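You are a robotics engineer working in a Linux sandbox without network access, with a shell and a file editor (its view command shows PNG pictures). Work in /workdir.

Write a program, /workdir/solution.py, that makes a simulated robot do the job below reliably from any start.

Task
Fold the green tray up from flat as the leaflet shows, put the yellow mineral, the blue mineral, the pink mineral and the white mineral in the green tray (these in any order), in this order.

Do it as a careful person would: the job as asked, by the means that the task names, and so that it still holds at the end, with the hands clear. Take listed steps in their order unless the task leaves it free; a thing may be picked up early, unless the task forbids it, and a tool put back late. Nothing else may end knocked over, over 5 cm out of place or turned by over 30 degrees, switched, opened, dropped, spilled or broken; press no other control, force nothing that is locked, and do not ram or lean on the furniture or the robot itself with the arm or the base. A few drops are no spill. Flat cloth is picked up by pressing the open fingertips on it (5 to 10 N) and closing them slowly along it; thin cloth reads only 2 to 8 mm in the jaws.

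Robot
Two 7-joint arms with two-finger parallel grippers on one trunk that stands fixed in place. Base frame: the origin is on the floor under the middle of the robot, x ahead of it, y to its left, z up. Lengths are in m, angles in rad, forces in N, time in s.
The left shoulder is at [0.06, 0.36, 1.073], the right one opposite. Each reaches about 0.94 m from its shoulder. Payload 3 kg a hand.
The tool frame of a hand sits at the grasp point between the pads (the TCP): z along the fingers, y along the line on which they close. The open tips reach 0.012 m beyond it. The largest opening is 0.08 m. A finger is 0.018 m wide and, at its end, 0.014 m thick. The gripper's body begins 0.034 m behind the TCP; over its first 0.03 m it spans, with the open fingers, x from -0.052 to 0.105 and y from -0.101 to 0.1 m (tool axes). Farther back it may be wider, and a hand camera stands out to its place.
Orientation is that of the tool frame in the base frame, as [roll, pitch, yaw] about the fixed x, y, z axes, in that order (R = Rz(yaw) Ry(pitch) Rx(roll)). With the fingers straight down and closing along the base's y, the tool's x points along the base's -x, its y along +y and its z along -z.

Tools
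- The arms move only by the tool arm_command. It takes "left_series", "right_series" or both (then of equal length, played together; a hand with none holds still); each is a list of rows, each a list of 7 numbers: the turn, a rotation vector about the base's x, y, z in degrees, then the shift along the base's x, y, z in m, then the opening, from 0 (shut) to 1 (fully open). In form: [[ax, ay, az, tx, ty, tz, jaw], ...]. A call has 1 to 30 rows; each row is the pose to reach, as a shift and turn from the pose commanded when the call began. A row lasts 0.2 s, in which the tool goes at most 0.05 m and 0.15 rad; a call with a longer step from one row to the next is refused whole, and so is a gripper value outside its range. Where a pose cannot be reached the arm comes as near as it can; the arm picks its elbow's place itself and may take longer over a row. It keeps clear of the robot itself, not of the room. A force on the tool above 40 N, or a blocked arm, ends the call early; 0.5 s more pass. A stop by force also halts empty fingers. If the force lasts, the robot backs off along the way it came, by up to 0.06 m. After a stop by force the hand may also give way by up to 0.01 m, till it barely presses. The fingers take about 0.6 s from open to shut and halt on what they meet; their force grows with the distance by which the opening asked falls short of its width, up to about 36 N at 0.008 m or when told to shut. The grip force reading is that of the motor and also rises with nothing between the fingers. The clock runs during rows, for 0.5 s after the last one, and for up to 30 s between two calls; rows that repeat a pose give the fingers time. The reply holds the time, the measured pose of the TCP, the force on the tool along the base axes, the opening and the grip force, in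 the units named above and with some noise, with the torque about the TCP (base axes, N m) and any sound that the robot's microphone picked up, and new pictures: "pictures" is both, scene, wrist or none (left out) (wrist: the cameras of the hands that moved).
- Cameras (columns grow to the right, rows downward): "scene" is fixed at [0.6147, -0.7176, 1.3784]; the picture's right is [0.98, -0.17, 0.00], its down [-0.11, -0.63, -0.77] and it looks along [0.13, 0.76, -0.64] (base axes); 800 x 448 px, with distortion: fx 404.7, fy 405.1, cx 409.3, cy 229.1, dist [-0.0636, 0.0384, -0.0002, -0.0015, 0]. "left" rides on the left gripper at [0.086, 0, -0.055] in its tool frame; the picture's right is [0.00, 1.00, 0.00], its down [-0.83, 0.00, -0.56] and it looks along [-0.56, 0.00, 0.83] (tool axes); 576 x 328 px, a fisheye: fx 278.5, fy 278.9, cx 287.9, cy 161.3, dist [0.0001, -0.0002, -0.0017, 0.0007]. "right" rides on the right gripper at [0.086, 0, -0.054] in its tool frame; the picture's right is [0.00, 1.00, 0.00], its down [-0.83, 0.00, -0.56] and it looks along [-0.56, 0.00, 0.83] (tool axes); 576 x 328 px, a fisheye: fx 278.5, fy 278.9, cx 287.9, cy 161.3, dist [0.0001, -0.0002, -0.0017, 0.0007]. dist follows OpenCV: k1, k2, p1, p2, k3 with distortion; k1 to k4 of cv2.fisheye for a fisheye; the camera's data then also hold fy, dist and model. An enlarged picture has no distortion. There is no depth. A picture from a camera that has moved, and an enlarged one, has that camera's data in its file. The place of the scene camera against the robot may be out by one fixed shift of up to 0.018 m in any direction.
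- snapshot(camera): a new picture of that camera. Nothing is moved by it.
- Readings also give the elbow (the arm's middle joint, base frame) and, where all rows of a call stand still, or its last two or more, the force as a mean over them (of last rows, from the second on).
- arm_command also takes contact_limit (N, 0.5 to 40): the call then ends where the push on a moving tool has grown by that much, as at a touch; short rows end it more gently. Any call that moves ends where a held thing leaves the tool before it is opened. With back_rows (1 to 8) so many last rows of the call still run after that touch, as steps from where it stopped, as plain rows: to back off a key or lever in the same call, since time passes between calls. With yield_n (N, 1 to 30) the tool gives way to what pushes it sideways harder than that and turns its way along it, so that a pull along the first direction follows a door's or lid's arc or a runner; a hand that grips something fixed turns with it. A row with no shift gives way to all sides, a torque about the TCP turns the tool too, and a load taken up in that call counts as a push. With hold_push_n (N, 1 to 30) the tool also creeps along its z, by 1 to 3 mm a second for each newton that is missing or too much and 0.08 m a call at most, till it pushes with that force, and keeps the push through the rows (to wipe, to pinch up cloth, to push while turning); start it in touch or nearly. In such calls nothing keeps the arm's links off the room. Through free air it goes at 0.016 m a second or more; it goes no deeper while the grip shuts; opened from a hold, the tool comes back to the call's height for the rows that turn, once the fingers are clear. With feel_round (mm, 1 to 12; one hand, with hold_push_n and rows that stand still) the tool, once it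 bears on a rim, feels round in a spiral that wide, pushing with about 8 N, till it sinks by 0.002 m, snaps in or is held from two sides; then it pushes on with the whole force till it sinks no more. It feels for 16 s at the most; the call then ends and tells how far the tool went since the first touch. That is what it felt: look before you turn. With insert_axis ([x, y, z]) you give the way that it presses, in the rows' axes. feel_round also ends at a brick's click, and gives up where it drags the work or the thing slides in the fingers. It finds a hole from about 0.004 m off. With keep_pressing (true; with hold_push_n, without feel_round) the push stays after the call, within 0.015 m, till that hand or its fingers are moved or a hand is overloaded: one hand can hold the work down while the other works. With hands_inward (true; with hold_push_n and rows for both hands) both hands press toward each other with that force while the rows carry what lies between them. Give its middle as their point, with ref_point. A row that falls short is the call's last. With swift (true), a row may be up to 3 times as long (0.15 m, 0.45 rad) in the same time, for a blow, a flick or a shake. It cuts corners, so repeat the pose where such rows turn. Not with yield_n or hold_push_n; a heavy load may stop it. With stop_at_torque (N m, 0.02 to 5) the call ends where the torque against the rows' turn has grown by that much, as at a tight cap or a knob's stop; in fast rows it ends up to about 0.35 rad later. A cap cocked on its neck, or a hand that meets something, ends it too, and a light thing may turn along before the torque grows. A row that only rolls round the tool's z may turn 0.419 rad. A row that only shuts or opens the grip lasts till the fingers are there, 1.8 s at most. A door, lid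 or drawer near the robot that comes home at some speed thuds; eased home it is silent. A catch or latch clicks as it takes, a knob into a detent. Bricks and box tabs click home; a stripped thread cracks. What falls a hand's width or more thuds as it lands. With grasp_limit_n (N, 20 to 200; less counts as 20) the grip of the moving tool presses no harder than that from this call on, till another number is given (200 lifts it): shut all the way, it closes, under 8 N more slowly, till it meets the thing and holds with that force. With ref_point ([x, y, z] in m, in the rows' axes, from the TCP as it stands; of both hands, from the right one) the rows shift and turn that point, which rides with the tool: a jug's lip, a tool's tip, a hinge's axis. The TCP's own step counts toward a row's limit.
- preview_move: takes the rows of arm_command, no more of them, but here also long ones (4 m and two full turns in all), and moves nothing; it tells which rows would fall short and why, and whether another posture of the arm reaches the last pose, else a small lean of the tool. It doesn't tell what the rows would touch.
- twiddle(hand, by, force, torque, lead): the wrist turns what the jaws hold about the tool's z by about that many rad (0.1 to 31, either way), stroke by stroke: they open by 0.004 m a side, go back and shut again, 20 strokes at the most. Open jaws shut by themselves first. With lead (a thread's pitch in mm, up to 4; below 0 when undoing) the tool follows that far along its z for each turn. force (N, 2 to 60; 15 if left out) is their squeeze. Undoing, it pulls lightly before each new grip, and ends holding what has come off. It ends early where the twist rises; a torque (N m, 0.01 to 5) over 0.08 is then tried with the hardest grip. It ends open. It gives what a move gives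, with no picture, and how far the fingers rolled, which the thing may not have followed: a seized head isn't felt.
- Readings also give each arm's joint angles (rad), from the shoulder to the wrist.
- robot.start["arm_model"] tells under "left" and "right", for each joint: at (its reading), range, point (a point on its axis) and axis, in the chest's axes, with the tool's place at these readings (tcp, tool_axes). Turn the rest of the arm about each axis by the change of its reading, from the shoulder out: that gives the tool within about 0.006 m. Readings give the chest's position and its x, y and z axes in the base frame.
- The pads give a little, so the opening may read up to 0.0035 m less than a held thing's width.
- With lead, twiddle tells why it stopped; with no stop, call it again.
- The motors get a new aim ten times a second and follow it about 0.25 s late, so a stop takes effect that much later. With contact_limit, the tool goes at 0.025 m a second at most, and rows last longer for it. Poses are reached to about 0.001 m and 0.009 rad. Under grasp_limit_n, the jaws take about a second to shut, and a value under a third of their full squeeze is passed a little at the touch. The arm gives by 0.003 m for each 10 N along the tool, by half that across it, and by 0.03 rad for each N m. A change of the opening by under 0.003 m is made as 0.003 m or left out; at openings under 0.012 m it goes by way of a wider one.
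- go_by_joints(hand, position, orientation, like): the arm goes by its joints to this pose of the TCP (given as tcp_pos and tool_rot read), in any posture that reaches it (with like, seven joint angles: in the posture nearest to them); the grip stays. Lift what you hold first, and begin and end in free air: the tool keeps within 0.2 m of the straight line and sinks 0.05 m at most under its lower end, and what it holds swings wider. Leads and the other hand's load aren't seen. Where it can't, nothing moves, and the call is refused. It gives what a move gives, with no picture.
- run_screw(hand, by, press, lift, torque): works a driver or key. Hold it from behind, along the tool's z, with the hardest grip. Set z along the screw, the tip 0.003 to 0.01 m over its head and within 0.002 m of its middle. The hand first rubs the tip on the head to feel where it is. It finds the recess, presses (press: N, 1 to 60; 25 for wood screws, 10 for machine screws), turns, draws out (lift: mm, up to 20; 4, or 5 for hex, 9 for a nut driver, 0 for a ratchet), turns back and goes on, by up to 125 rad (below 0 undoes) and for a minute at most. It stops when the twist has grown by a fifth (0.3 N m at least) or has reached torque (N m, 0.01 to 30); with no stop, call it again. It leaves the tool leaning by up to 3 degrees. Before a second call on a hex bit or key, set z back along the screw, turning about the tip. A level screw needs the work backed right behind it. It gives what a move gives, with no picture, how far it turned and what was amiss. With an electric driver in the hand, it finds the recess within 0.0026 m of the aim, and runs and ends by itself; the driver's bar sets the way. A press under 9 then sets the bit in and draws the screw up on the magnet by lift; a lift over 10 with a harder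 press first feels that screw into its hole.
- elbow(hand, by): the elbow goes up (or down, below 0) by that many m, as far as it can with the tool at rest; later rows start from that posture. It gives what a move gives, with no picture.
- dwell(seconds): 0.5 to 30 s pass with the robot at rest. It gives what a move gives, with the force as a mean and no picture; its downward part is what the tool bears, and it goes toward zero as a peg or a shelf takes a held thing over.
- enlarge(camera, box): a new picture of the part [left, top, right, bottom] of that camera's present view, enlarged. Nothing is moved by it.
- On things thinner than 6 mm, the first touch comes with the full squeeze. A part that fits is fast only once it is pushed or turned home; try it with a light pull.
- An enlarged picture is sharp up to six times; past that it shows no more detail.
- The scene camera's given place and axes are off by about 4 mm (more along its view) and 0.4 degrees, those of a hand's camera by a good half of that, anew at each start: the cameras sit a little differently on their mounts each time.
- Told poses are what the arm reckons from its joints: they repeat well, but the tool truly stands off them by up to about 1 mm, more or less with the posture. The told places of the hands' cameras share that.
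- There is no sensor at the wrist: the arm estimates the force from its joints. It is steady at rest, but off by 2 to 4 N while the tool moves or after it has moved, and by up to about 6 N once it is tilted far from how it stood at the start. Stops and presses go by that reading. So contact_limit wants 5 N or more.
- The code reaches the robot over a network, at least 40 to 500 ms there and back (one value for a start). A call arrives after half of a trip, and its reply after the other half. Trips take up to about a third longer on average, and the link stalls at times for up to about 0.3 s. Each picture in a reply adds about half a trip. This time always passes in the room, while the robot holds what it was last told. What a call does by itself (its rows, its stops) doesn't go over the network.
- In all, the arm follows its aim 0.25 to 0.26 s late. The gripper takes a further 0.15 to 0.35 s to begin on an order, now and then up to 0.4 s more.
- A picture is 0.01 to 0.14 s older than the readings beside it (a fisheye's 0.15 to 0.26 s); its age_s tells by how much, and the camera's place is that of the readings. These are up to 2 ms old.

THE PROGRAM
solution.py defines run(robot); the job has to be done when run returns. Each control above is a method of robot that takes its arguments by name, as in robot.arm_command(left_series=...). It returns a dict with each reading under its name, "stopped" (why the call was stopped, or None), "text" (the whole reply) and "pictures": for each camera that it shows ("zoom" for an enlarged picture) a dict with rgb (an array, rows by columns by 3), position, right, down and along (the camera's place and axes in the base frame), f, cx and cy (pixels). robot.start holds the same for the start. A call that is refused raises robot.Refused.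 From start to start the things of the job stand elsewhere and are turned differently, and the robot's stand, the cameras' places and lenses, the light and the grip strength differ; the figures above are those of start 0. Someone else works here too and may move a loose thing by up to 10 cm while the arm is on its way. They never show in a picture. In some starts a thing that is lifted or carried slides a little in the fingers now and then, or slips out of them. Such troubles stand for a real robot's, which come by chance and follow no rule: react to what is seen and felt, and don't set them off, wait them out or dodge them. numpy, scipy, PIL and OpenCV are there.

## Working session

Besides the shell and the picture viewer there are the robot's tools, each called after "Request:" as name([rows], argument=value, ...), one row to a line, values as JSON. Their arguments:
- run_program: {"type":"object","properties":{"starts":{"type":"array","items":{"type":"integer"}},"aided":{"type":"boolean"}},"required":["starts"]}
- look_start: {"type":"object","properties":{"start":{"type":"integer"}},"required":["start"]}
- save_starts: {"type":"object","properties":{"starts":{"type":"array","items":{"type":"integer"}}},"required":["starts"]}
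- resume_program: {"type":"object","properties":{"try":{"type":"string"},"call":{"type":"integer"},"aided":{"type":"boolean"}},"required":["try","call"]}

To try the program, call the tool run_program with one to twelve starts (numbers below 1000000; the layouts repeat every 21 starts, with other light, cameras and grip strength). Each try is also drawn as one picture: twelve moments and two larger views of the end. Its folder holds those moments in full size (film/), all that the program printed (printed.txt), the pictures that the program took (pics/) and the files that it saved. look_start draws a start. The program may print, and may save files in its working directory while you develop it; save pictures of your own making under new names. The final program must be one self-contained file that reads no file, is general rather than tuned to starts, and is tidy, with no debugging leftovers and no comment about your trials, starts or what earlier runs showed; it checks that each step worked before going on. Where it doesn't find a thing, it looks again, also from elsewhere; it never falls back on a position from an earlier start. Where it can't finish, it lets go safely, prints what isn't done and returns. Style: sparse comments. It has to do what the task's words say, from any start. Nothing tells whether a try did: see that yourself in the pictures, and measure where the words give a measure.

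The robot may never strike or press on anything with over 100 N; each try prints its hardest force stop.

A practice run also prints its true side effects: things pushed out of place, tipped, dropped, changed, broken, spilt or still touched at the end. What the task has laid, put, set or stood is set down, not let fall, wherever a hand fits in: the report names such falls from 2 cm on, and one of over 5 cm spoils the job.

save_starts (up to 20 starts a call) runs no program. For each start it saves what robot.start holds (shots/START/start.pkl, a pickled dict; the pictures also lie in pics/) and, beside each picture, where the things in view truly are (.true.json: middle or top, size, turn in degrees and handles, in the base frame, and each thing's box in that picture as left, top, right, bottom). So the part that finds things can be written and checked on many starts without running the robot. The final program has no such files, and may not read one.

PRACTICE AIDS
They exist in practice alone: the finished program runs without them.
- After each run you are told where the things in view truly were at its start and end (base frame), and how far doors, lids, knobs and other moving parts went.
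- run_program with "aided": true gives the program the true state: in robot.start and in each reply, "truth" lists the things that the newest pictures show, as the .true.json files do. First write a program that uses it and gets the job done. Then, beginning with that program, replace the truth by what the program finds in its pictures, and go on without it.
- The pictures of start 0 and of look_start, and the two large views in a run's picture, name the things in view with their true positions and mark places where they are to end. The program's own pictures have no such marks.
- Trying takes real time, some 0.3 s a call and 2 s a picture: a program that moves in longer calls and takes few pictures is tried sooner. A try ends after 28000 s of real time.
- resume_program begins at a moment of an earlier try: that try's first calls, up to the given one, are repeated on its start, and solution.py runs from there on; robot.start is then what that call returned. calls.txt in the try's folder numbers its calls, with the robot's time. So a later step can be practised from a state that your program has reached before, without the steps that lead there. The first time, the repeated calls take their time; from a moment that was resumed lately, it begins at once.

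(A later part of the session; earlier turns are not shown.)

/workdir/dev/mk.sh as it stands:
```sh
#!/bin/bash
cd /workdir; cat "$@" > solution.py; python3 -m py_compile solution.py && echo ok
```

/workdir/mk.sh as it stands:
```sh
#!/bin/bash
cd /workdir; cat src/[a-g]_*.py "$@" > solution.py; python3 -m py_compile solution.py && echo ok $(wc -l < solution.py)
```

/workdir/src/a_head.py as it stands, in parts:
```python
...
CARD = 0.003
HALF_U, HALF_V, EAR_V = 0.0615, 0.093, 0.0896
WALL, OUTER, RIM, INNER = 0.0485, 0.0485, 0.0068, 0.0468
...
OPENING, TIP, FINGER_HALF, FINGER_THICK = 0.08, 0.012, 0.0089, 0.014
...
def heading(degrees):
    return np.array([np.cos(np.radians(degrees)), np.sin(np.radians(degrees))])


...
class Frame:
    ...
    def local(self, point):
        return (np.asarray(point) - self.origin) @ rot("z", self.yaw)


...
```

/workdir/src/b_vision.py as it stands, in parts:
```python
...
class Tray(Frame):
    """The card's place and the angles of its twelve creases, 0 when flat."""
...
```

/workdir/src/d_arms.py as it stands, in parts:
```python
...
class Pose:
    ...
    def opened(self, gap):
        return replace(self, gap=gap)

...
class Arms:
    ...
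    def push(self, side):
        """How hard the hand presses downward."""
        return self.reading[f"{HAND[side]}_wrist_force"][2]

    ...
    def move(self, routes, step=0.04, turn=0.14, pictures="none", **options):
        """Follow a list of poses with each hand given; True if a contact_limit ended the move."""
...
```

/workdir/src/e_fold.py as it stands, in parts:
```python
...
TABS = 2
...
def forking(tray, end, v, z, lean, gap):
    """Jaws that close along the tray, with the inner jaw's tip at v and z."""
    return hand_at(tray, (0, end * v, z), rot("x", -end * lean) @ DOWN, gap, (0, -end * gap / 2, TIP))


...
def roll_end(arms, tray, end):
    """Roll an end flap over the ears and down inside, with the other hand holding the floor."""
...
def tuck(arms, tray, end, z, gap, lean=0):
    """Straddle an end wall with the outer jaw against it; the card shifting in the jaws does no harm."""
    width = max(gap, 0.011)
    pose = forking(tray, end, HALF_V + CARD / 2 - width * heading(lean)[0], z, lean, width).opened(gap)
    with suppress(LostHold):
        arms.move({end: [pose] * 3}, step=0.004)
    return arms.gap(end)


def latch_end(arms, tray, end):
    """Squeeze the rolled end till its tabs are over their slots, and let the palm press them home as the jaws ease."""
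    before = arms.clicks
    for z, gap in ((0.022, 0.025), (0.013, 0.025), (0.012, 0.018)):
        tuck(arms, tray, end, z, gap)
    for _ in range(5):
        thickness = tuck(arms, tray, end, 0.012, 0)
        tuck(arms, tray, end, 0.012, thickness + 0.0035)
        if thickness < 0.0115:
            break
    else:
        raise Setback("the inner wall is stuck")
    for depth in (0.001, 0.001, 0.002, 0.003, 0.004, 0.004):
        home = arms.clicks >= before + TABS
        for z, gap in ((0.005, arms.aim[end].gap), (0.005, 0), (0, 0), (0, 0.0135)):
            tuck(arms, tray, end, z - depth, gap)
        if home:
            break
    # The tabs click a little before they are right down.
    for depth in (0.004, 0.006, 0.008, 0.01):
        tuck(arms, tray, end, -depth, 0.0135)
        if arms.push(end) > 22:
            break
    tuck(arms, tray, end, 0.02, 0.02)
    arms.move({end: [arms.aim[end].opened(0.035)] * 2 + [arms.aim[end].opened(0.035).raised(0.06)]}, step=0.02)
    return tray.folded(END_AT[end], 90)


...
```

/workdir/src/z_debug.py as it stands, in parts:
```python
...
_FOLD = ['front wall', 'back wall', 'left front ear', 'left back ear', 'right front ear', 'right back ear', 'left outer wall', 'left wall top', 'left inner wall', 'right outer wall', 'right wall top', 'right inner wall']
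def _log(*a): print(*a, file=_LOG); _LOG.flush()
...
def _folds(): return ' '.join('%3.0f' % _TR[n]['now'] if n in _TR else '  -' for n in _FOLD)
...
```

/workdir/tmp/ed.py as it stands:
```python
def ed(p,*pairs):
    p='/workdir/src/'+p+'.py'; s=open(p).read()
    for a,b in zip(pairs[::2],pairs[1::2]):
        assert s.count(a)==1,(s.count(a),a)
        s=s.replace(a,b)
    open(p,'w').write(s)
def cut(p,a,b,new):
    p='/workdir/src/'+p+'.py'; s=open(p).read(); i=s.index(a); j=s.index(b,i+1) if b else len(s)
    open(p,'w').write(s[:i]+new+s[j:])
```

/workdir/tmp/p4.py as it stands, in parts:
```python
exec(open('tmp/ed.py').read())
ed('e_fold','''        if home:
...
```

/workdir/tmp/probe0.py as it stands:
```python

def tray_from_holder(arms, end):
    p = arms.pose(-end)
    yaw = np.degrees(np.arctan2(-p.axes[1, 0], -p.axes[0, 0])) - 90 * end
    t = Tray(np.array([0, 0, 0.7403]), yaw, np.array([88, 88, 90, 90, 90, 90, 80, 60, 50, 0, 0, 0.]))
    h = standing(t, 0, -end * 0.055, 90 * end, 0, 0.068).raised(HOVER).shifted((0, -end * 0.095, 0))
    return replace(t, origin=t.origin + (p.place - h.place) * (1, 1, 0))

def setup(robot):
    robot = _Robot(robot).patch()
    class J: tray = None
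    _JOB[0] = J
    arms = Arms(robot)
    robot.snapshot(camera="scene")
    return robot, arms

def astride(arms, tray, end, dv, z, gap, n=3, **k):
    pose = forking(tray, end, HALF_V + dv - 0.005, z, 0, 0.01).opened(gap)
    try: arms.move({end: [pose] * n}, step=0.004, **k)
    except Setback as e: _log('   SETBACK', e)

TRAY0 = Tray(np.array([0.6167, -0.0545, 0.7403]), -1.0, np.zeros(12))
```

Request:
resume_program(try="087_start315005", call=244, aided=true)

```text
start 315005: the program ran to its end; ended at 720 s after 8 calls; force stops 0; side effects: sp tray left roll is still touched; picture: runs/090_start315005/film.png
truly, at the start (base frame, m): green tray middle [0.734, -0.029, 0.741], turned -101.0 degrees; yellow mineral middle [0.587, 0.151, 0.758], turned -57.0 degrees; green tray inside top [0.738, -0.03, 0.743], turned -101.0 degrees; blue mineral middle [0.892, 0.123, 0.759], turned -85.0 degrees; pink mineral middle [0.6, -0.26, 0.759], turned -123.0 degrees; white mineral middle [0.747, -0.314, 0.759], turned -39.0 degrees; green tray left front ear middle [0.674, 0.102, 0.741], turned to 0.0 degrees (shut 90.0, open 0.0); green tray left inner wall middle [0.768, 0.139, 0.741], turned to 0.0 degrees (shut 90.0, open 0.0); green tray left wall top middle [0.762, 0.113, 0.741], turned to 0.0 degrees (shut 90.0, open 0.0); green tray right front ear middle [0.629, -0.127, 0.741], turned to 0.0 degrees (shut 90.0, open 0.0); green tray left outer wall middle [0.757, 0.086, 0.741], turned to 0.0 degrees (shut 90.0, open 0.0); green tray right inner wall middle [0.7, -0.197, 0.741], turned to 0.0 degrees (shut 90.0, open 0.0); green tray right wall top middle [0.706, -0.171, 0.741], turned to 0.0 degrees (shut 90.0, open 0.0);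 green tray front wall middle [0.65, -0.012, 0.741], turned to 0.0 degrees (shut 90.0, open 0.0); green tray right outer wall middle [0.711, -0.144, 0.741], turned to 0.0 degrees (shut 90.0, open 0.0); green tray left back ear middle [0.84, 0.069, 0.741], turned to 0.0 degrees (shut 90.0, open 0.0)
truly, at the end (base frame, m): green tray middle [0.619, -0.056, 0.741], turned -91.0 degrees; yellow mineral middle [0.719, 0.258, 0.758], turned -89.0 degrees; green tray inside top [0.623, -0.056, 0.743], turned -91.0 degrees; blue mineral middle [0.8, 0.22, 0.759], turned -89.0 degrees; pink mineral middle [0.719, -0.391, 0.759], turned -90.0 degrees; white mineral middle [0.747, -0.314, 0.759], turned -39.0 degrees; green tray left inner wall middle [0.62, 0.03, 0.766], turned to 93.2 degrees (shut 90.0, open 0.0); green tray left outer wall middle [0.62, 0.037, 0.766], turned to 90.6 degrees (shut 90.0, open 0.0); green tray left wall top middle [0.62, 0.033, 0.79], turned to 87.3 degrees (shut 90.0, open 0.0); green tray left front ear middle [0.584, 0.034, 0.765], turned to 90.1 degrees (shut 90.0, open 0.0); green tray left back ear middle [0.655, 0.033, 0.765], turned to 90.1 degrees (shut 90.0, open 0.0); green tray front wall middle [0.556, -0.056, 0.766], turned to 87.5 degrees (shut 90.0, open 0.0); green tray back wall middle [0.681, -0.057, 0.766], turned to 87.5 degrees (shut 90.0, open 0.0); green tray right front ear middle [0.582, -0.146, 0.765], turned to 89.5 degrees (shut 90.0, open 0.0); green tray right back ear middle [0.653, -0.148, 0.765], turned to 87.2 degrees (shut 90.0, open 0.0); green tray right wall top middle [0.617, -0.201, 0.742], turned to 0.7 degrees (shut 90.0, open 0.0)
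truly, parts that move: green tray left front ear turns from 90 (shut) to 0 (open) degrees: 0 at the start, 0 to 90.6 on the way, 90.1 at the end; green tray left inner wall turns from 90 (shut) to 0 (open) degrees: 0 at the start, 0 to 114.3 on the way, 93.2 at the end; green tray left wall top turns from 90 (shut) to 0 (open) degrees: 0 at the start, 0 to 87.3 on the way, 87.3 at the end; green tray right front ear turns from 90 (shut) to 0 (open) degrees: 0 at the start, 0 to 89.5 on the way, 89.5 at the end; green tray left outer wall turns from 90 (shut) to 0 (open) degrees: 0 at the start, 0 to 90.6 on the way, 90.6 at the end; green tray right inner wall turns from 90 (shut) to 0 (open) degrees: 0 at the start, 0 to 0 on the way, 0 at the end; green tray right wall top turns from 90 (shut) to 0 (open) degrees: 0 at the start, 0 to 0.7 on the way, 0.7 at the end; green tray front wall turns from 90 (shut) to 0 (open) degrees: 0 at the start, 0 to 87.5 on the way, 87.5 at the end
```

```bash
cd /workdir && sh mk.sh; cut -c1-200 runs/090_start315005/log.txt | grep -v snaps
```

```text
ok 1303
    #2 t=711 arm_c L3 z=12.6 F=-0,1,1 g=12.2 |  85  86  90  90  90  87  90  64 112   -   1   - @0.618,-0.055,-1 t0 
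        grip 1.3 [89.8, 64.0, 111.6]
    #3 t=713 arm_c L3 z=12.5 F=1,0,2 g=9.3 |  85  86  90  90  90  87  90  65 114   -   1   - @0.618,-0.055,-1 t0 
        grip 1.5 [90.2, 65.3, 114.3]
    #4 t=714 arm_c L4 z=9.2 F=-0,2,8 g=9.3 |  85  85  90  90  90  87  90  66 114   -   1   - @0.618,-0.056,-1 t0 
        grip 7.5 [90.2, 66.4, 113.5]
    #5 t=716 arm_c L3 z=7.0 F=0,2,12 g=9.3 |  85  85  90  90  90  87  90  68 112   -   1   - @0.618,-0.056,-1 t0 
        grip 7.8 [90.0, 68.4, 111.6]
    #6 t=717 arm_c L3 z=6.9 F=-1,3,14 g=9.3 |  85  85  90  90  90  87  90  70 110   -   1   - @0.618,-0.056,-1 t0 
        grip 7.3 [90.0, 69.8, 110.2]
    #7 t=718 arm_c L3 z=5.5 F=-1,2,13 g=13.3 |  87  87  91  90  90  87  90  83  96   -   1   - @0.619,-0.056,-1 t0 heard: click, click
        grip 0.1 [90.5, 83.2, 96.3]
    #8 t=720 arm_c L3 z=4.7 F=-2,4,19 g=13.3 |  88  88  90  90  90  87  91  87  93   -   1   - @0.619,-0.056,-1 t0 
        grip 0.1 [90.6, 87.2, 93.3]
```

```bash
cd /workdir && cat > tmp/probe.py <<'EOF'

def run(robot):
    robot, arms = setup(robot)
    def T(z, gap):
        try: tuck(arms, TRAY0, 1, z, gap)
        except Setback as e: _log('   SETBACK', e)
        _log('        grip', arms.reading['left_finger_force'], [_TR[n]['now'] for n in _FOLD[6:9] if n in _TR])
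    arms.aim[1] = arms.aim[1].opened(0.0125)
    T(0.012, 0.016)
    T(0.012, 0.011)
    T(0.004, 0.011)
    T(0.001, 0.011)
    T(-0.001, 0.011)
    T(-0.003, 0.011)
    T(-0.005, 0.011)
EOF
sh mk.sh src/z_debug.py tmp/probe0.py tmp/probe.py
```

```text
ok 1427
```

Request:
resume_program(try="087_start315005", call=244, aided=true)

```text
start 315005: the program ran to its end; ended at 721 s after 8 calls; force stops 0; side effects: sp tray left side is still touched; sp tray left inner is still touched; sp tray left roll is still touched; picture: runs/091_start315005/film.png
truly, at the start (base frame, m): green tray middle [0.734, -0.029, 0.741], turned -101.0 degrees; yellow mineral middle [0.587, 0.151, 0.758], turned -57.0 degrees; green tray inside top [0.738, -0.03, 0.743], turned -101.0 degrees; blue mineral middle [0.892, 0.123, 0.759], turned -85.0 degrees; pink mineral middle [0.6, -0.26, 0.759], turned -123.0 degrees; white mineral middle [0.747, -0.314, 0.759], turned -39.0 degrees; green tray left front ear middle [0.674, 0.102, 0.741], turned to 0.0 degrees (shut 90.0, open 0.0); green tray left inner wall middle [0.768, 0.139, 0.741], turned to 0.0 degrees (shut 90.0, open 0.0); green tray left wall top middle [0.762, 0.113, 0.741], turned to 0.0 degrees (shut 90.0, open 0.0); green tray right front ear middle [0.629, -0.127, 0.741], turned to 0.0 degrees (shut 90.0, open 0.0); green tray left outer wall middle [0.757, 0.086, 0.741], turned to 0.0 degrees (shut 90.0, open 0.0); green tray right inner wall middle [0.7, -0.197, 0.741], turned to 0.0 degrees (shut 90.0, open 0.0); green tray right wall top middle [0.706, -0.171, 0.741], turned to 0.0 degrees (shut 90.0, open 0.0); green tray front wall middle [0.65, -0.012, 0.741], turned to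 0.0 degrees (shut 90.0, open 0.0); green tray right outer wall middle [0.711, -0.144, 0.741], turned to 0.0 degrees (shut 90.0, open 0.0); green tray left back ear middle [0.84, 0.069, 0.741], turned to 0.0 degrees (shut 90.0, open 0.0)
truly, at the end (base frame, m): green tray middle [0.619, -0.055, 0.741], turned -90.0 degrees; yellow mineral middle [0.719, 0.258, 0.758], turned -89.0 degrees; green tray inside top [0.623, -0.055, 0.743], turned -90.0 degrees; blue mineral middle [0.8, 0.22, 0.759], turned -89.0 degrees; pink mineral middle [0.719, -0.391, 0.759], turned -90.0 degrees; white mineral middle [0.747, -0.314, 0.759], turned -39.0 degrees; green tray left outer wall middle [0.62, 0.039, 0.766], turned to 89.6 degrees (shut 90.0, open 0.0); green tray left inner wall middle [0.62, 0.031, 0.768], turned to 106.4 degrees (shut 90.0, open 0.0); green tray left wall top middle [0.62, 0.035, 0.791], turned to 70.8 degrees (shut 90.0, open 0.0); green tray left front ear middle [0.583, 0.035, 0.766], turned to 89.5 degrees (shut 90.0, open 0.0); green tray left back ear middle [0.656, 0.035, 0.766], turned to 89.5 degrees (shut 90.0, open 0.0); green tray front wall middle [0.555, -0.054, 0.766], turned to 85.0 degrees (shut 90.0, open 0.0); green tray back wall middle [0.682, -0.055, 0.766], turned to 85.4 degrees (shut 90.0, open 0.0); green tray right front ear middle [0.582, -0.145, 0.767], turned to 89.4 degrees (shut 90.0, open 0.0); green tray right back ear middle [0.655, -0.146, 0.766], turned to 87.2 degrees (shut 90.0, open 0.0); green tray right wall top middle [0.618, -0.2, 0.742], turned to 0.7 degrees (shut 90.0, open 0.0)
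truly, parts that move: green tray left front ear turns from 90 (shut) to 0 (open) degrees: 0 at the start, 0 to 89.7 on the way, 89.5 at the end; green tray left inner wall turns from 90 (shut) to 0 (open) degrees: 0 at the start, 0 to 114.3 on the way, 106.4 at the end; green tray left wall top turns from 90 (shut) to 0 (open) degrees: 0 at the start, 0 to 70.9 on the way, 70.8 at the end; green tray right front ear turns from 90 (shut) to 0 (open) degrees: 0 at the start, 0 to 89.5 on the way, 89.4 at the end; green tray left outer wall turns from 90 (shut) to 0 (open) degrees: 0 at the start, 0 to 90.2 on the way, 89.6 at the end; green tray right inner wall turns from 90 (shut) to 0 (open) degrees: 0 at the start, 0 to 0 on the way, 0 at the end; green tray right wall top turns from 90 (shut) to 0 (open) degrees: 0 at the start, 0 to 0.7 on the way, 0.7 at the end; green tray front wall turns from 90 (shut) to 0 (open) degrees: 0 at the start, 0 to 85.1 on the way, 85 at the end
```

```bash
cd /workdir && sh mk.sh; cut -c1-200 runs/091_start315005/log.txt | grep -v snaps
```

```text
ok 1303
    #2 t=711 arm_c L3 z=12.7 F=-0,1,1 g=15.7 |  85  86  90  90  90  87  89  62 108   -   1   - @0.618,-0.055,-1 t0 
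        grip 1.0 [89.3, 62.4, 108.5]
    #3 t=713 arm_c L3 z=12.5 F=0,-0,-0 g=9.3 |  85  85  90  90  90  87  90  65 114   -   1   - @0.618,-0.056,-1 t0 
        grip 3.4 [90.2, 65.4, 114.3]
    #4 t=715 arm_c L4 z=6.8 F=-0,-0,7 g=9.9 |  85  85  90  90  89  87  90  69 110   -   1   - @0.618,-0.055,-1 t0 
        grip 2.3 [89.9, 69.0, 110.1]
    #5 t=717 arm_c L3 z=6.5 F=-2,1,12 g=12.5 |  85  85  90  90  89  87  90  71 106   -   1   - @0.619,-0.055,-1 t1 
        grip 10.8 [89.5, 70.9, 105.5]
    #6 t=718 arm_c L3 z=6.5 F=-5,4,16 g=11.6 |  85  85  90  90  89  87  90  71 106   -   1   - @0.619,-0.055,0 t0 
        grip 7.2 [89.6, 70.7, 106.4]
    #7 t=720 arm_c L3 z=6.5 F=-3,4,20 g=11.6 |  85  85  90  90  89  87  90  71 106   -   1   - @0.619,-0.055,0 t0 
        grip 7.0 [89.6, 70.8, 106.4]
    #8 t=721 arm_c L3 z=6.4 F=-5,5,23 g=11.6 |  85  85  90  90  89  87  90  71 106   -   1   - @0.619,-0.055,0 t0 
        grip 6.9 [89.6, 70.8, 106.4]
```

```bash
cd /workdir && cat > tmp/probe.py <<'EOF'

def run(robot):
    robot, arms = setup(robot)
    def T(z, gap):
        try: tuck(arms, TRAY0, 1, z, gap)
        except Setback as e: _log('   SETBACK', e)
        _log('        grip', arms.reading['left_finger_force'], [_TR[n]['now'] for n in _FOLD[6:9] if n in _TR], arms.reading['left_tcp_pos'], arms.reading['left_tool_rot'])
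    arms.aim[1] = arms.aim[1].opened(0.0125)
    T(0.012, 0.0135)
    T(0.012, 0.0102)
    T(0.004, 0.0102)
    T(-0.001, 0.0102)
    T(-0.003, 0.0102)
    T(-0.005, 0.0102)
    T(-0.007, 0.0102)
    robot.enlarge(camera="left", box=[230, 200, 350, 328])
    robot.enlarge(camera="scene", box=[340, 130, 440, 210])
    T(-0.003, 0.0135)
EOF
sh mk.sh src/z_debug.py tmp/probe0.py tmp/probe.py
```

```text
ok 1430
```

Request:
resume_program(try="087_start315005", call=244, aided=true)

```text
start 315005: the program ran to its end; ended at 723 s after 11 calls; force stops 0; side effects: sp tray left roll is still touched; picture: runs/092_start315005/film.png
truly, at the start (base frame, m): green tray middle [0.734, -0.029, 0.741], turned -101.0 degrees; yellow mineral middle [0.587, 0.151, 0.758], turned -57.0 degrees; green tray inside top [0.738, -0.03, 0.743], turned -101.0 degrees; blue mineral middle [0.892, 0.123, 0.759], turned -85.0 degrees; pink mineral middle [0.6, -0.26, 0.759], turned -123.0 degrees; white mineral middle [0.747, -0.314, 0.759], turned -39.0 degrees; green tray left front ear middle [0.674, 0.102, 0.741], turned to 0.0 degrees (shut 90.0, open 0.0); green tray left inner wall middle [0.768, 0.139, 0.741], turned to 0.0 degrees (shut 90.0, open 0.0); green tray left wall top middle [0.762, 0.113, 0.741], turned to 0.0 degrees (shut 90.0, open 0.0); green tray right front ear middle [0.629, -0.127, 0.741], turned to 0.0 degrees (shut 90.0, open 0.0); green tray left outer wall middle [0.757, 0.086, 0.741], turned to 0.0 degrees (shut 90.0, open 0.0); green tray right inner wall middle [0.7, -0.197, 0.741], turned to 0.0 degrees (shut 90.0, open 0.0); green tray right wall top middle [0.706, -0.171, 0.741], turned to 0.0 degrees (shut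 90.0, open 0.0); green tray front wall middle [0.65, -0.012, 0.741], turned to 0.0 degrees (shut 90.0, open 0.0); green tray right outer wall middle [0.711, -0.144, 0.741], turned to 0.0 degrees (shut 90.0, open 0.0); green tray left back ear middle [0.84, 0.069, 0.741], turned to 0.0 degrees (shut 90.0, open 0.0)
truly, at the end (base frame, m): green tray middle [0.619, -0.056, 0.741], turned -91.0 degrees; yellow mineral middle [0.719, 0.258, 0.758], turned -89.0 degrees; green tray inside top [0.623, -0.056, 0.743], turned -91.0 degrees; blue mineral middle [0.8, 0.22, 0.759], turned -89.0 degrees; pink mineral middle [0.719, -0.391, 0.759], turned -90.0 degrees; white mineral middle [0.747, -0.314, 0.759], turned -39.0 degrees; green tray left outer wall middle [0.62, 0.037, 0.766], turned to 90.6 degrees (shut 90.0, open 0.0); green tray left inner wall middle [0.62, 0.03, 0.766], turned to 96.0 degrees (shut 90.0, open 0.0); green tray left wall top middle [0.62, 0.033, 0.79], turned to 84.4 degrees (shut 90.0, open 0.0); green tray left front ear middle [0.584, 0.034, 0.765], turned to 90.1 degrees (shut 90.0, open 0.0); green tray left back ear middle [0.655, 0.033, 0.765], turned to 90.1 degrees (shut 90.0, open 0.0); green tray front wall middle [0.556, -0.055, 0.766], turned to 87.9 degrees (shut 90.0, open 0.0); green tray back wall middle [0.681, -0.057, 0.766], turned to 87.9 degrees (shut 90.0, open 0.0); green tray right front ear middle [0.582, -0.146, 0.765], turned to 89.5 degrees (shut 90.0, open 0.0); green tray right back ear middle [0.653, -0.148, 0.765], turned to 87.2 degrees (shut 90.0, open 0.0); green tray right wall top middle [0.616, -0.201, 0.742], turned to 0.7 degrees (shut 90.0, open 0.0)
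truly, parts that move: green tray left front ear turns from 90 (shut) to 0 (open) degrees: 0 at the start, 0 to 90.1 on the way, 90.1 at the end; green tray left inner wall turns from 90 (shut) to 0 (open) degrees: 0 at the start, 0 to 114.3 on the way, 96 at the end; green tray left wall top turns from 90 (shut) to 0 (open) degrees: 0 at the start, 0 to 84.4 on the way, 84.4 at the end; green tray right front ear turns from 90 (shut) to 0 (open) degrees: 0 at the start, 0 to 89.5 on the way, 89.5 at the end; green tray left outer wall turns from 90 (shut) to 0 (open) degrees: 0 at the start, 0 to 90.6 on the way, 90.6 at the end; green tray right inner wall turns from 90 (shut) to 0 (open) degrees: 0 at the start, 0 to 0 on the way, 0 at the end; green tray right wall top turns from 90 (shut) to 0 (open) degrees: 0 at the start, 0 to 0.7 on the way, 0.7 at the end; green tray front wall turns from 90 (shut) to 0 (open) degrees: 0 at the start, 0 to 87.9 on the way, 87.9 at the end
```

```bash
cd /workdir && sh mk.sh; cut -c1-200 runs/092_start315005/log.txt | grep -v snaps; ls runs/092_start315005/pics
```

```text
ok 1303
    #2 t=711 arm_c L3 z=12.6 F=-0,1,1 g=12.2 |  85  86  90  90  90  87  90  64 112   -   1   - @0.618,-0.055,-1 t0 
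        grip 1.3 [89.8, 64.0, 111.6] [0.6176, 0.0335, 0.7646] [3.138, 0.0, 3.126]
    #3 t=713 arm_c L3 z=12.5 F=1,0,2 g=9.3 |  85  86  90  90  90  87  90  65 114   -   1   - @0.618,-0.055,-1 t0 
        grip 1.5 [90.2, 65.3, 114.3] [0.6177, 0.0346, 0.7645] [3.14, 0.0, 3.126]
    #4 t=714 arm_c L4 z=9.2 F=-0,2,8 g=9.3 |  85  85  90  90  90  87  90  66 114   -   1   - @0.618,-0.056,-1 t0 
        grip 7.5 [90.2, 66.4, 113.5] [0.6188, 0.0344, 0.7612] [3.14, 0.003, 3.124]
    #5 t=716 arm_c L4 z=6.9 F=-0,3,14 g=9.3 |  85  85  90  90  90  87  90  69 111   -   1   - @0.618,-0.056,-1 t0 
        grip 8.2 [90.0, 69.4, 110.6] [0.6186, 0.0341, 0.7589] [3.14, 0.007, 3.126]
    #6 t=717 arm_c L3 z=6.4 F=-2,4,18 g=9.3 |  85  85  90  90  90  87  90  74 106   -   1   - @0.618,-0.056,-1 t0 
        grip 7.6 [89.8, 73.8, 106.4] [0.6187, 0.0341, 0.7584] [3.138, 0.009, 3.126]
    #7 t=719 arm_c L3 z=5.8 F=-3,4,22 g=9.6 |  87  87  90  90  90  87  90  81 100   -   1   - @0.618,-0.056,-1 t0 heard: click, click
        grip 8.4 [89.6, 80.6, 99.8] [0.6186, 0.0341, 0.7578] [3.138, 0.009, 3.126]
    #8 t=720 arm_c L3 z=5.8 F=-4,6,26 g=9.6 |  88  88  90  90  90  87  90  81 100   -   1   - @0.618,-0.056,-1 t0 
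        grip 8.3 [89.6, 80.6, 99.8] [0.6187, 0.0341, 0.7578] [3.138, 0.009, 3.126]
    #11 t=723 arm_c L4 z=5.3 F=-1,3,17 g=13.6 |  88  88  90  90  90  87  91  84  96   -   1   - @0.619,-0.056,-1 t0 
        grip 0.1 [90.6, 84.4, 96.0] [0.6191, 0.0325, 0.7573] [-3.137, 0.009, 3.126]
297_scene.json
297_scene.png
305_zoom.json
305_zoom.png
306_zoom.json
306_zoom.png
```

```bash
cd /workdir && cat > tmp/probe.py <<'EOF'

def run(robot):
    robot, arms = setup(robot)
    def T(z, gap):
        try: tuck(arms, TRAY0, 1, z, gap)
        except Setback as e: _log('   SETBACK', e)
        _log('        grip', arms.reading['left_finger_force'], [_TR[n]['now'] for n in _FOLD[6:9] if n in _TR])
    arms.aim[1] = arms.aim[1].opened(0.0125)
    for g in (0.011, 0.0106, 0.0102, 0.0098, 0.0094, 0.009, 0.008, 0):
        T(0.012, 0.015)
        T(0.012, g)
        T(0.009, g)
        _log('CMD', g)
    T(0.012, 0.015)
    g = 0.0094
    T(0.012, g)
    T(0.004, g)
    T(-0.001, g)
    T(-0.003, g)
    T(-0.005, g)
    T(-0.007, g)
    T(-0.003, 0.0135)
EOF
sh mk.sh src/z_debug.py tmp/probe0.py tmp/probe.py
```

```text
ok 1434
```

Request:
resume_program(try="087_start315005", call=244, aided=true)

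```text
start 315005: the program ran to its end; ended at 763 s after 33 calls; force stops 0; side effects: sp tray left roll is still touched; picture: runs/093_start315005/film.png
truly, at the start (base frame, m): green tray middle [0.734, -0.029, 0.741], turned -101.0 degrees; yellow mineral middle [0.587, 0.151, 0.758], turned -57.0 degrees; green tray inside top [0.738, -0.03, 0.743], turned -101.0 degrees; blue mineral middle [0.892, 0.123, 0.759], turned -85.0 degrees; pink mineral middle [0.6, -0.26, 0.759], turned -123.0 degrees; white mineral middle [0.747, -0.314, 0.759], turned -39.0 degrees; green tray left front ear middle [0.674, 0.102, 0.741], turned to 0.0 degrees (shut 90.0, open 0.0); green tray left inner wall middle [0.768, 0.139, 0.741], turned to 0.0 degrees (shut 90.0, open 0.0); green tray left wall top middle [0.762, 0.113, 0.741], turned to 0.0 degrees (shut 90.0, open 0.0); green tray right front ear middle [0.629, -0.127, 0.741], turned to 0.0 degrees (shut 90.0, open 0.0); green tray left outer wall middle [0.757, 0.086, 0.741], turned to 0.0 degrees (shut 90.0, open 0.0); green tray right inner wall middle [0.7, -0.197, 0.741], turned to 0.0 degrees (shut 90.0, open 0.0); green tray right wall top middle [0.706, -0.171, 0.741], turned to 0.0 degrees (shut 90.0, open 0.0); green tray front wall middle [0.65, -0.012, 0.741], turned to 0.0 degrees (shut 90.0, open 0.0); green tray right outer wall middle [0.711, -0.144, 0.741], turned to 0.0 degrees (shut 90.0, open 0.0); green tray left back ear middle [0.84, 0.069, 0.741], turned to 0.0 degrees (shut 90.0, open 0.0)
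truly, at the end (base frame, m): green tray middle [0.619, -0.056, 0.741], turned -91.0 degrees; yellow mineral middle [0.719, 0.258, 0.758], turned -89.0 degrees; green tray inside top [0.623, -0.056, 0.743], turned -91.0 degrees; blue mineral middle [0.8, 0.22, 0.759], turned -89.0 degrees; pink mineral middle [0.719, -0.391, 0.759], turned -90.0 degrees; white mineral middle [0.747, -0.314, 0.759], turned -39.0 degrees; green tray left inner wall middle [0.62, 0.03, 0.766], turned to 95.9 degrees (shut 90.0, open 0.0); green tray left outer wall middle [0.62, 0.037, 0.766], turned to 90.5 degrees (shut 90.0, open 0.0); green tray left wall top middle [0.62, 0.033, 0.79], turned to 84.6 degrees (shut 90.0, open 0.0); green tray left front ear middle [0.585, 0.034, 0.765], turned to 90.0 degrees (shut 90.0, open 0.0); green tray left back ear middle [0.656, 0.033, 0.765], turned to 90.0 degrees (shut 90.0, open 0.0); green tray front wall middle [0.556, -0.055, 0.766], turned to 87.9 degrees (shut 90.0, open 0.0); green tray back wall middle [0.681, -0.057, 0.766], turned to 87.9 degrees (shut 90.0, open 0.0); green tray right back ear middle [0.652, -0.148, 0.765], turned to 86.9 degrees (shut 90.0, open 0.0); green tray right front ear middle [0.582, -0.146, 0.765], turned to 89.1 degrees (shut 90.0, open 0.0); green tray right wall top middle [0.616, -0.201, 0.742], turned to 0.5 degrees (shut 90.0, open 0.0)
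truly, parts that move: green tray left front ear turns from 90 (shut) to 0 (open) degrees: 0 at the start, 0 to 90 on the way, 90 at the end; green tray left inner wall turns from 90 (shut) to 0 (open) degrees: 0 at the start, 0 to 115.4 on the way, 95.9 at the end; green tray left wall top turns from 90 (shut) to 0 (open) degrees: 0 at the start, 0 to 84.6 on the way, 84.6 at the end; green tray right front ear turns from 90 (shut) to 0 (open) degrees: 0 at the start, 0 to 89.5 on the way, 89.1 at the end; green tray left outer wall turns from 90 (shut) to 0 (open) degrees: 0 at the start, 0 to 90.5 on the way, 90.5 at the end; green tray right inner wall turns from 90 (shut) to 0 (open) degrees: 0 at the start, 0 to 0 on the way, 0 at the end; green tray right wall top turns from 90 (shut) to 0 (open) degrees: 0 at the start, 0 to 0.7 on the way, 0.5 at the end; green tray front wall turns from 90 (shut) to 0 (open) degrees: 0 at the start, 0 to 87.9 on the way, 87.9 at the end
```

```bash
cd /workdir && sh mk.sh; grep -v snaps runs/093_start315005/log.txt | sed 's/|.*t[0-9]* //' | tr '\n' ' ' | sed 's/  */ /g; s/#/\n#/g'
```

```text
ok 1303
 
#2 t=711 arm_c L3 z=12.7 F=-0,1,1 g=14.8 grip 1.1 [89.5, 62.9, 109.3] 
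#3 t=713 arm_c L3 z=12.5 F=-0,-1,1 g=9.3 grip 2.3 [90.2, 65.3, 114.4] 
#4 t=715 arm_c L3 z=9.4 F=0,-1,2 g=14.5 grip 0.8 [89.5, 63.4, 109.5] CMD 0.011 
#5 t=716 arm_c L3 z=12.7 F=-1,-0,0 g=14.8 grip 1.2 [89.6, 61.0, 111.1] 
#6 t=718 arm_c L3 z=12.6 F=0,1,0 g=9.0 grip 30.4 [90.3, 64.5, 115.3] 
#7 t=719 arm_c L3 z=9.6 F=1,1,1 g=9.0 grip 30.8 [90.3, 64.4, 115.4] CMD 0.0106 
#8 t=722 arm_c L3 z=12.5 F=1,-0,1 g=15.4 grip 0.9 [89.4, 61.9, 109.3] 
#9 t=723 arm_c L3 z=12.4 F=0,1,1 g=13.3 grip 1.2 [89.6, 63.3, 110.5] 
#10 t=724 arm_c L3 z=10.6 F=0,0,4 g=9.3 grip 1.6 [90.2, 65.7, 114.1] CMD 0.0102 
#11 t=726 arm_c L3 z=12.2 F=1,-0,0 g=14.8 grip 0.9 [89.5, 63.0, 109.2] 
#12 t=729 arm_c L3 z=12.3 F=1,0,-0 g=9.3 grip 10.4 [90.2, 66.1, 113.8] 
#13 t=731 arm_c L3 z=9.8 F=0,-2,3 g=9.3 grip 10.2 [90.1, 66.7, 113.2] CMD 0.0098 
#14 t=732 arm_c L3 z=13.0 F=-0,-0,1 g=15.4 grip 1.1 [89.3, 63.4, 107.9] 
#15 t=734 arm_c L3 z=12.6 F=0,-0,1 g=13.3 grip 1.2 [89.6, 64.1, 109.9] 
#16 t=736 arm_c L3 z=9.7 F=0,-0,2 g=9.3 grip 9.4 [90.1, 66.7, 113.2] CMD 0.0094 
#17 t=738 arm_c L3 z=12.9 F=-0,0,1 g=15.1 grip 0.4 [89.4, 63.6, 108.3] 
#18 t=740 arm_c L3 z=12.4 F=-0,-1,1 g=9.0 the tool; the commanded pose is now the measured one grip 42.5 [90.1, 66.4, 113.5] 
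#19 t=741 arm_c L3 z=10.8 F=0,-1,5 g=9.0 grip 42.3 [90.1, 66.5, 113.4] CMD 0.009 
#20 t=742 arm_c L3 z=11.7 F=-1,0,-1 g=15.4 grip 1.6 [89.4, 62.9, 108.5] 
#21 t=744 arm_c L3 z=11.8 F=-0,-0,1 g=9.3 grip 19.4 [90.2, 65.7, 114.2] 
#22 t=745 arm_c L3 z=10.8 F=-1,0,5 g=9.3 grip 19.1 [90.2, 65.7, 114.2] CMD 0.008 
#23 t=747 arm_c L3 z=12.2 F=0,-1,1 g=15.4 grip 1.0 [89.4, 63.0, 108.4] 
#24 t=749 arm_c L3 z=11.9 F=0,-2,2 g=9.0 grip 43.2 [90.2, 65.8, 114.1] 
#25 t=750 arm_c L3 z=11.0 F=2,-1,4 g=9.0 grip 43.4 [90.2, 65.7, 114.1] CMD 0 
#26 t=752 arm_c L3 z=12.6 F=1,0,2 g=15.7 grip 0.6 [89.3, 62.3, 108.5] 
#27 t=754 arm_c L3 z=12.1 F=-1,-0,1 g=9.3 grip 10.4 [90.2, 66.0, 113.8] 
#28 t=756 arm_c L4 z=7.2 F=0,1,6 g=9.3 grip 10.2 [90.0, 69.2, 110.8] 
#29 t=757 arm_c L4 z=6.5 F=-1,1,14 g=9.9 grip 4.5 [89.7, 74.7, 105.1] 
#30 t=759 arm_c L3 z=5.7 F=-3,2,19 g=9.9 heard: click, click grip 5.5 [89.5, 80.6, 99.4] 
#31 t=760 arm_c L3 z=5.7 F=-2,3,22 g=9.9 grip 5.4 [89.5, 80.6, 99.2] 
#32 t=762 arm_c L3 z=5.7 F=-4,4,27 g=10.1 grip 6.1 [89.5, 81.0, 99.2] 
#33 t=763 arm_c L4 z=5.2 F=-1,1,18 g=14.2 grip 0.0 [90.5, 84.6, 95.9] 
```

```bash
cd /workdir && python3 - <<'EOF'
exec(open('tmp/ed.py').read())
ed('e_fold', '''    """Straddle an end wall with the outer jaw against it; the card shifting in the jaws does no harm."""
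    width = max(gap, 0.011)
    pose = forking(tray, end, HALF_V + CARD / 2 - width * heading(lean)[0], z, lean, width).opened(gap)
    with suppress(LostHold):
        arms.move({end: [pose] * 3}, step=0.004)
    return arms.gap(end)


def latch_end(arms, tray, end):
    """Squeeze the rolled end till its tabs are over their slots, and let the palm press them home as the jaws ease."""
    before = arms.clicks
''', '''    """Straddle an end wall with the outer jaw against it; a jolt does no harm while the jaws stay well down."""
    width = max(gap, 0.011)
    pose = forking(tray, end, HALF_V + CARD / 2 - width * heading(lean)[0], z, lean, width).opened(gap)
    try:
        with suppress(LostHold):
            arms.move({end: [pose] * 3}, step=0.004)
    except Setback:
        if tray.local(arms.pose(end).place)[2] - TIP > OUTER / 2:
            raise
    return arms.gap(end)


def press_tabs(arms, tray, end, squeeze, depth):
    """The palm bears on the rim. The tabs sink under a light squeeze, or at the moment when a full one eases."""
    for z, gap in ((0.004, arms.aim[end].gap), (0.004, squeeze), (-depth, squeeze), (-depth, 0.0135)):
        tuck(arms, tray, end, z, gap)


def latch_end(arms, tray, end):
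    """Squeeze the rolled end till its tabs are over their slots, and press till they click."""
    before = arms.clicks
''',
'''    for depth in (0.001, 0.001, 0.002, 0.003, 0.004, 0.004):
        home = arms.clicks >= before + TABS
        for z, gap in ((0.005, arms.aim[end].gap), (0.005, 0), (0, 0), (0, 0.0135)):
            tuck(arms, tray, end, z - depth, gap)
        if home:
            break
''', '''    light = thickness + 0.0004
    for squeeze, depth in ((0, 0.001), (light, 0.004), (light, 0.005), (0, 0.003), (light, 0.006), (0, 0.004)):
        if arms.clicks < before + TABS:
            press_tabs(arms, tray, end, squeeze, depth)
    press_tabs(arms, tray, end, 0, 0.001)
''',
'''        if arms.push(end) > 22:
            break
''', '''        if arms.push(end) > 22 or arms.reading["stopped"]:
            break
''')
EOF
cat > tmp/probe.py <<'EOF'

def run(robot):
    robot, arms = setup(robot)
    T = _TR['tray']
    f = np.array([_TR[n]['now'] if n in _TR else 0 for n in _FOLD])
    tray = Tray(np.array([0.6167, -0.0545, 0.7403]), -1.0, f)
    _log(T['centre'], T['yaw'], _folds())
    try:
        roll_end(arms, tray, 1)
    except Setback as e:
        _log(e)
EOF
sh mk.sh src/z_debug.py tmp/probe0.py tmp/probe.py
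```

```text
ok 1432
```

Request:
resume_program(try="081_start315005", call=226, aided=true)

```text
start 315005: the program ran to its end; ended at 743 s after 38 calls; force stops 1, the hardest at 40 N; side effects: none; picture: runs/094_start315005/film.png
truly, at the start (base frame, m): green tray middle [0.734, -0.029, 0.741], turned -101.0 degrees; yellow mineral middle [0.587, 0.151, 0.758], turned -57.0 degrees; green tray inside top [0.738, -0.03, 0.743], turned -101.0 degrees; blue mineral middle [0.892, 0.123, 0.759], turned -85.0 degrees; pink mineral middle [0.6, -0.26, 0.759], turned -123.0 degrees; white mineral middle [0.747, -0.314, 0.759], turned -39.0 degrees; green tray left front ear middle [0.674, 0.102, 0.741], turned to 0.0 degrees (shut 90.0, open 0.0); green tray left inner wall middle [0.768, 0.139, 0.741], turned to 0.0 degrees (shut 90.0, open 0.0); green tray left wall top middle [0.762, 0.113, 0.741], turned to 0.0 degrees (shut 90.0, open 0.0); green tray right front ear middle [0.629, -0.127, 0.741], turned to 0.0 degrees (shut 90.0, open 0.0); green tray left outer wall middle [0.757, 0.086, 0.741], turned to 0.0 degrees (shut 90.0, open 0.0); green tray right inner wall middle [0.7, -0.197, 0.741], turned to 0.0 degrees (shut 90.0, open 0.0); green tray right wall top middle [0.706, -0.171, 0.741], turned to 0.0 degrees (shut 90.0, open 0.0); green tray front wall middle [0.65, -0.012, 0.741], turned to 0.0 degrees (shut 90.0, open 0.0); green tray right outer wall middle [0.711, -0.144, 0.741], turned to 0.0 degrees (shut 90.0, open 0.0); green tray left back ear middle [0.84, 0.069, 0.741], turned to 0.0 degrees (shut 90.0, open 0.0)
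truly, at the end (base frame, m): green tray middle [0.619, -0.056, 0.741], turned -91.0 degrees; yellow mineral middle [0.719, 0.258, 0.758], turned -89.0 degrees; green tray inside top [0.623, -0.056, 0.743], turned -91.0 degrees; blue mineral middle [0.8, 0.22, 0.759], turned -89.0 degrees; pink mineral middle [0.719, -0.391, 0.759], turned -90.0 degrees; white mineral middle [0.747, -0.314, 0.759], turned -39.0 degrees; green tray left wall top middle [0.621, 0.034, 0.79], turned to 87.3 degrees (shut 90.0, open 0.0); green tray left inner wall middle [0.621, 0.03, 0.766], turned to 91.8 degrees (shut 90.0, open 0.0); green tray left outer wall middle [0.621, 0.037, 0.766], turned to 89.4 degrees (shut 90.0, open 0.0); green tray left front ear middle [0.585, 0.034, 0.765], turned to 89.5 degrees (shut 90.0, open 0.0); green tray left back ear middle [0.656, 0.033, 0.765], turned to 89.5 degrees (shut 90.0, open 0.0); green tray front wall middle [0.557, -0.055, 0.766], turned to 88.0 degrees (shut 90.0, open 0.0); green tray back wall middle [0.682, -0.057, 0.766], turned to 88.0 degrees (shut 90.0, open 0.0); green tray right front ear middle [0.582, -0.146, 0.765], turned to 89.3 degrees (shut 90.0, open 0.0); green tray right back ear middle [0.653, -0.148, 0.765], turned to 87.1 degrees (shut 90.0, open 0.0); green tray right wall top middle [0.617, -0.201, 0.742], turned to 0.6 degrees (shut 90.0, open 0.0)
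truly, parts that move: green tray left front ear turns from 90 (shut) to 0 (open) degrees: 0 at the start, 0 to 91.8 on the way, 89.5 at the end; green tray left inner wall turns from 90 (shut) to 0 (open) degrees: 0 at the start, 0 to 115.1 on the way, 91.8 at the end; green tray left wall top turns from 90 (shut) to 0 (open) degrees: 0 at the start, 0 to 89.3 on the way, 87.3 at the end; green tray right front ear turns from 90 (shut) to 0 (open) degrees: 0 at the start, 0 to 89.6 on the way, 89.3 at the end; green tray left outer wall turns from 90 (shut) to 0 (open) degrees: 0 at the start, 0 to 90.6 on the way, 89.4 at the end; green tray right inner wall turns from 90 (shut) to 0 (open) degrees: 0 at the start, 0 to 0.8 on the way, 0.8 at the end; green tray right wall top turns from 90 (shut) to 0 (open) degrees: 0 at the start, 0 to 0.8 on the way, 0.6 at the end; green tray front wall turns from 90 (shut) to 0 (open) degrees: 0 at the start, 0 to 88 on the way, 88 at the end
```

```bash
cd /workdir && sh mk.sh; cut -c1-170 runs/094_start315005/log.txt | grep -v snaps | tail -n +9
```

```text
ok 1312
    #9 t=692 arm_c L2 z=41.1 F=0,2,3 g=42.0 (R 14) |  85  86  92  90  90  87  89  35  70   0   -   - @0.618,-0.056,-1 t0 
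    #10 t=693 arm_c L2 z=29.0 F=-0,2,3 g=38.3 (R 14) |  85  86  92  90  90  87  90  44  79   0   -   - @0.618,-0.056,-1 t0 
    #11 t=696 arm_c R10 z=133.2 F=0,0,-1 g=67.0 |  85  86  88  89  90  87  79  46  83   -   1   - @0.618,-0.060,-1 t0 
    #12 t=698 arm_c L4 z=33.0 F=1,-0,2 g=36.2 |  85  86  88  88  90  87  80  39  91   -   1   - @0.618,-0.059,-1 t0 
    #13 t=700 arm_c L4 z=25.8 F=-1,-1,2 g=32.2 |  85  86  89  89  90  87  85  45  97   -   1   - @0.618,-0.057,-1 t0 
    #14 t=702 arm_c L4 z=22.9 F=-1,0,2 g=24.6 |  85  86  89  89  90  87  87  54 100   -   1   - @0.618,-0.057,-1 t0 
    #15 t=703 arm_c L5 z=14.2 F=1,0,2 g=24.6 |  85  86  89  89  90  87  88  59 101   -   1   - @0.618,-0.056,-1 t0 
    #16 t=705 arm_c L3 z=12.9 F=1,-0,3 g=18.0 |  85  86  89  89  90  87  89  61 107   -   1   - @0.618,-0.055,-1 t0 
    #17 t=707 arm_c L3 z=12.3 F=0,-0,1 g=9.0 |  85  86  90  90  90  87  90  65 115   -   1   - @0.618,-0.055,-1 t0 
    #18 t=709 arm_c L3 z=12.5 F=0,-0,1 g=12.2 |  85  86  90  90  90  87  90  64 112   -   1   - @0.618,-0.055,-1 t0 
    #19 t=710 arm_c L4 z=7.3 F=2,0,5 g=12.5 |  85  86  90  90  90  87  90  66 110   -   1   - @0.618,-0.055,-1 t0 
    #20 t=712 arm_c L3 z=7.1 F=1,-1,5 g=9.0 |  85  86  90  90  89  87  90  70 110   -   1   - @0.618,-0.056,-1 t0 
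    #21 t=714 arm_c L4 z=7.0 F=-3,1,15 g=9.0 |  85  85  90  90  89  87  90  70 110   -   1   - @0.618,-0.056,-1 t0 
    #22 t=715 arm_c L3 z=6.9 F=-3,3,16 g=13.0 |  85  85  90  90  89  87  90  69 109   -   1   - @0.619,-0.057,-1 t0 
    #23 t=717 arm_c L4 z=6.9 F=2,-0,6 g=13.3 |  85  85  90  90  89  87  90  70 105   -   1   - @0.619,-0.056,-1 t0 
    #24 t=718 arm_c L3 z=7.1 F=-0,0,2 g=9.3 |  85  85  90  90  89  87  90  69 111   -   1   - @0.618,-0.057,-1 t0 stopped in row 3 (left hand): passed its limit at 40 N (
    #25 t=720 arm_c L5 z=6.8 F=-8,4,25 g=11.0 |  85  85  90  90  89  87  90  71 107   -   1   - @0.619,-0.056,-1 t1 
    #26 t=722 arm_c L3 z=6.8 F=-7,3,25 g=13.9 |  85  85  90  90  89  87  90  69 108   -   1   - @0.619,-0.056,-1 t0 
    #27 t=723 arm_c L4 z=6.9 F=-0,0,7 g=13.9 |  85  85  90  90  89  87  90  70 108   -   1   - @0.619,-0.056,-1 t0 
    #28 t=725 arm_c L3 z=7.1 F=0,1,2 g=12.2 |  85  85  90  90  89  87  90  71 108   -   1   - @0.619,-0.056,-1 t0 stopped in row 3 (left hand): the held thing left the to
    #29 t=727 arm_c L5 z=5.9 F=-4,5,23 g=9.6 |  87  88  90  90  89  87  90  81 100   -   1   - @0.619,-0.056,-1 t0 heard: click, click
    #30 t=728 arm_c L3 z=4.6 F=-6,2,21 g=13.6 |  88  88  90  90  89  87  91  89  91   -   1   - @0.619,-0.056,-1 t0 
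    #31 t=730 arm_c L5 z=5.1 F=-1,0,3 g=13.6 |  88  88  90  90  89  87  89  88  91   -   1   - @0.619,-0.056,-1 t0 
    #32 t=731 arm_c L3 z=5.0 F=-0,-2,3 g=9.3 |  88  88  90  90  89  87  90  88  92   -   1   - @0.619,-0.056,-1 t0 
    #33 t=733 arm_c L4 z=5.0 F=-2,-0,14 g=9.3 |  88  88  90  90  89  87  90  88  92   -   1   - @0.619,-0.056,-1 t0 
    #34 t=735 arm_c L3 z=4.8 F=-3,1,14 g=13.3 |  88  88  90  90  89  87  90  88  92   -   1   - @0.619,-0.056,-1 t0 
    #35 t=736 arm_c L3 z=4.8 F=-5,3,20 g=13.3 |  88  88  90  90  89  87  91  88  92   -   1   - @0.619,-0.056,-1 t0 
    #36 t=738 arm_c L3 z=4.8 F=-7,4,25 g=13.3 |  88  88  90  90  89  87  91  89  92   -   1   - @0.619,-0.056,-1 t0 
    #37 t=740 arm_c L9 z=20.2 F=1,-1,-0 g=20.3 |  88  88  90  90  89  87  89  87  92   -   1   - @0.619,-0.056,-1 t0 
    #38 t=742 arm_c L5 z=79.1 F=0,-2,-0 g=35.4 |  88  88  90  90  89  87  89  87  92   -   1   - @0.619,-0.056,-1 t0 
```

```bash
cd /workdir && python3 - <<'EOF'
exec(open('tmp/ed.py').read())
ed('e_fold', '''    for z, gap in ((0.004, arms.aim[end].gap), (0.004, squeeze), (-depth, squeeze), (-depth, 0.0135)):
        tuck(arms, tray, end, z, gap)
''', '''    heights = (0.012, 0.012, 0.009) if squeeze else (0.004, 0.004)
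    tuck(arms, tray, end, heights[0], arms.aim[end].gap)
    for z in (*heights[1:], -depth):
        tuck(arms, tray, end, z, squeeze)
    tuck(arms, tray, end, -depth, 0.0135)
''')
EOF
sh mk.sh src/z_debug.py tmp/probe0.py tmp/probe.py
```

```text
ok 1435
```

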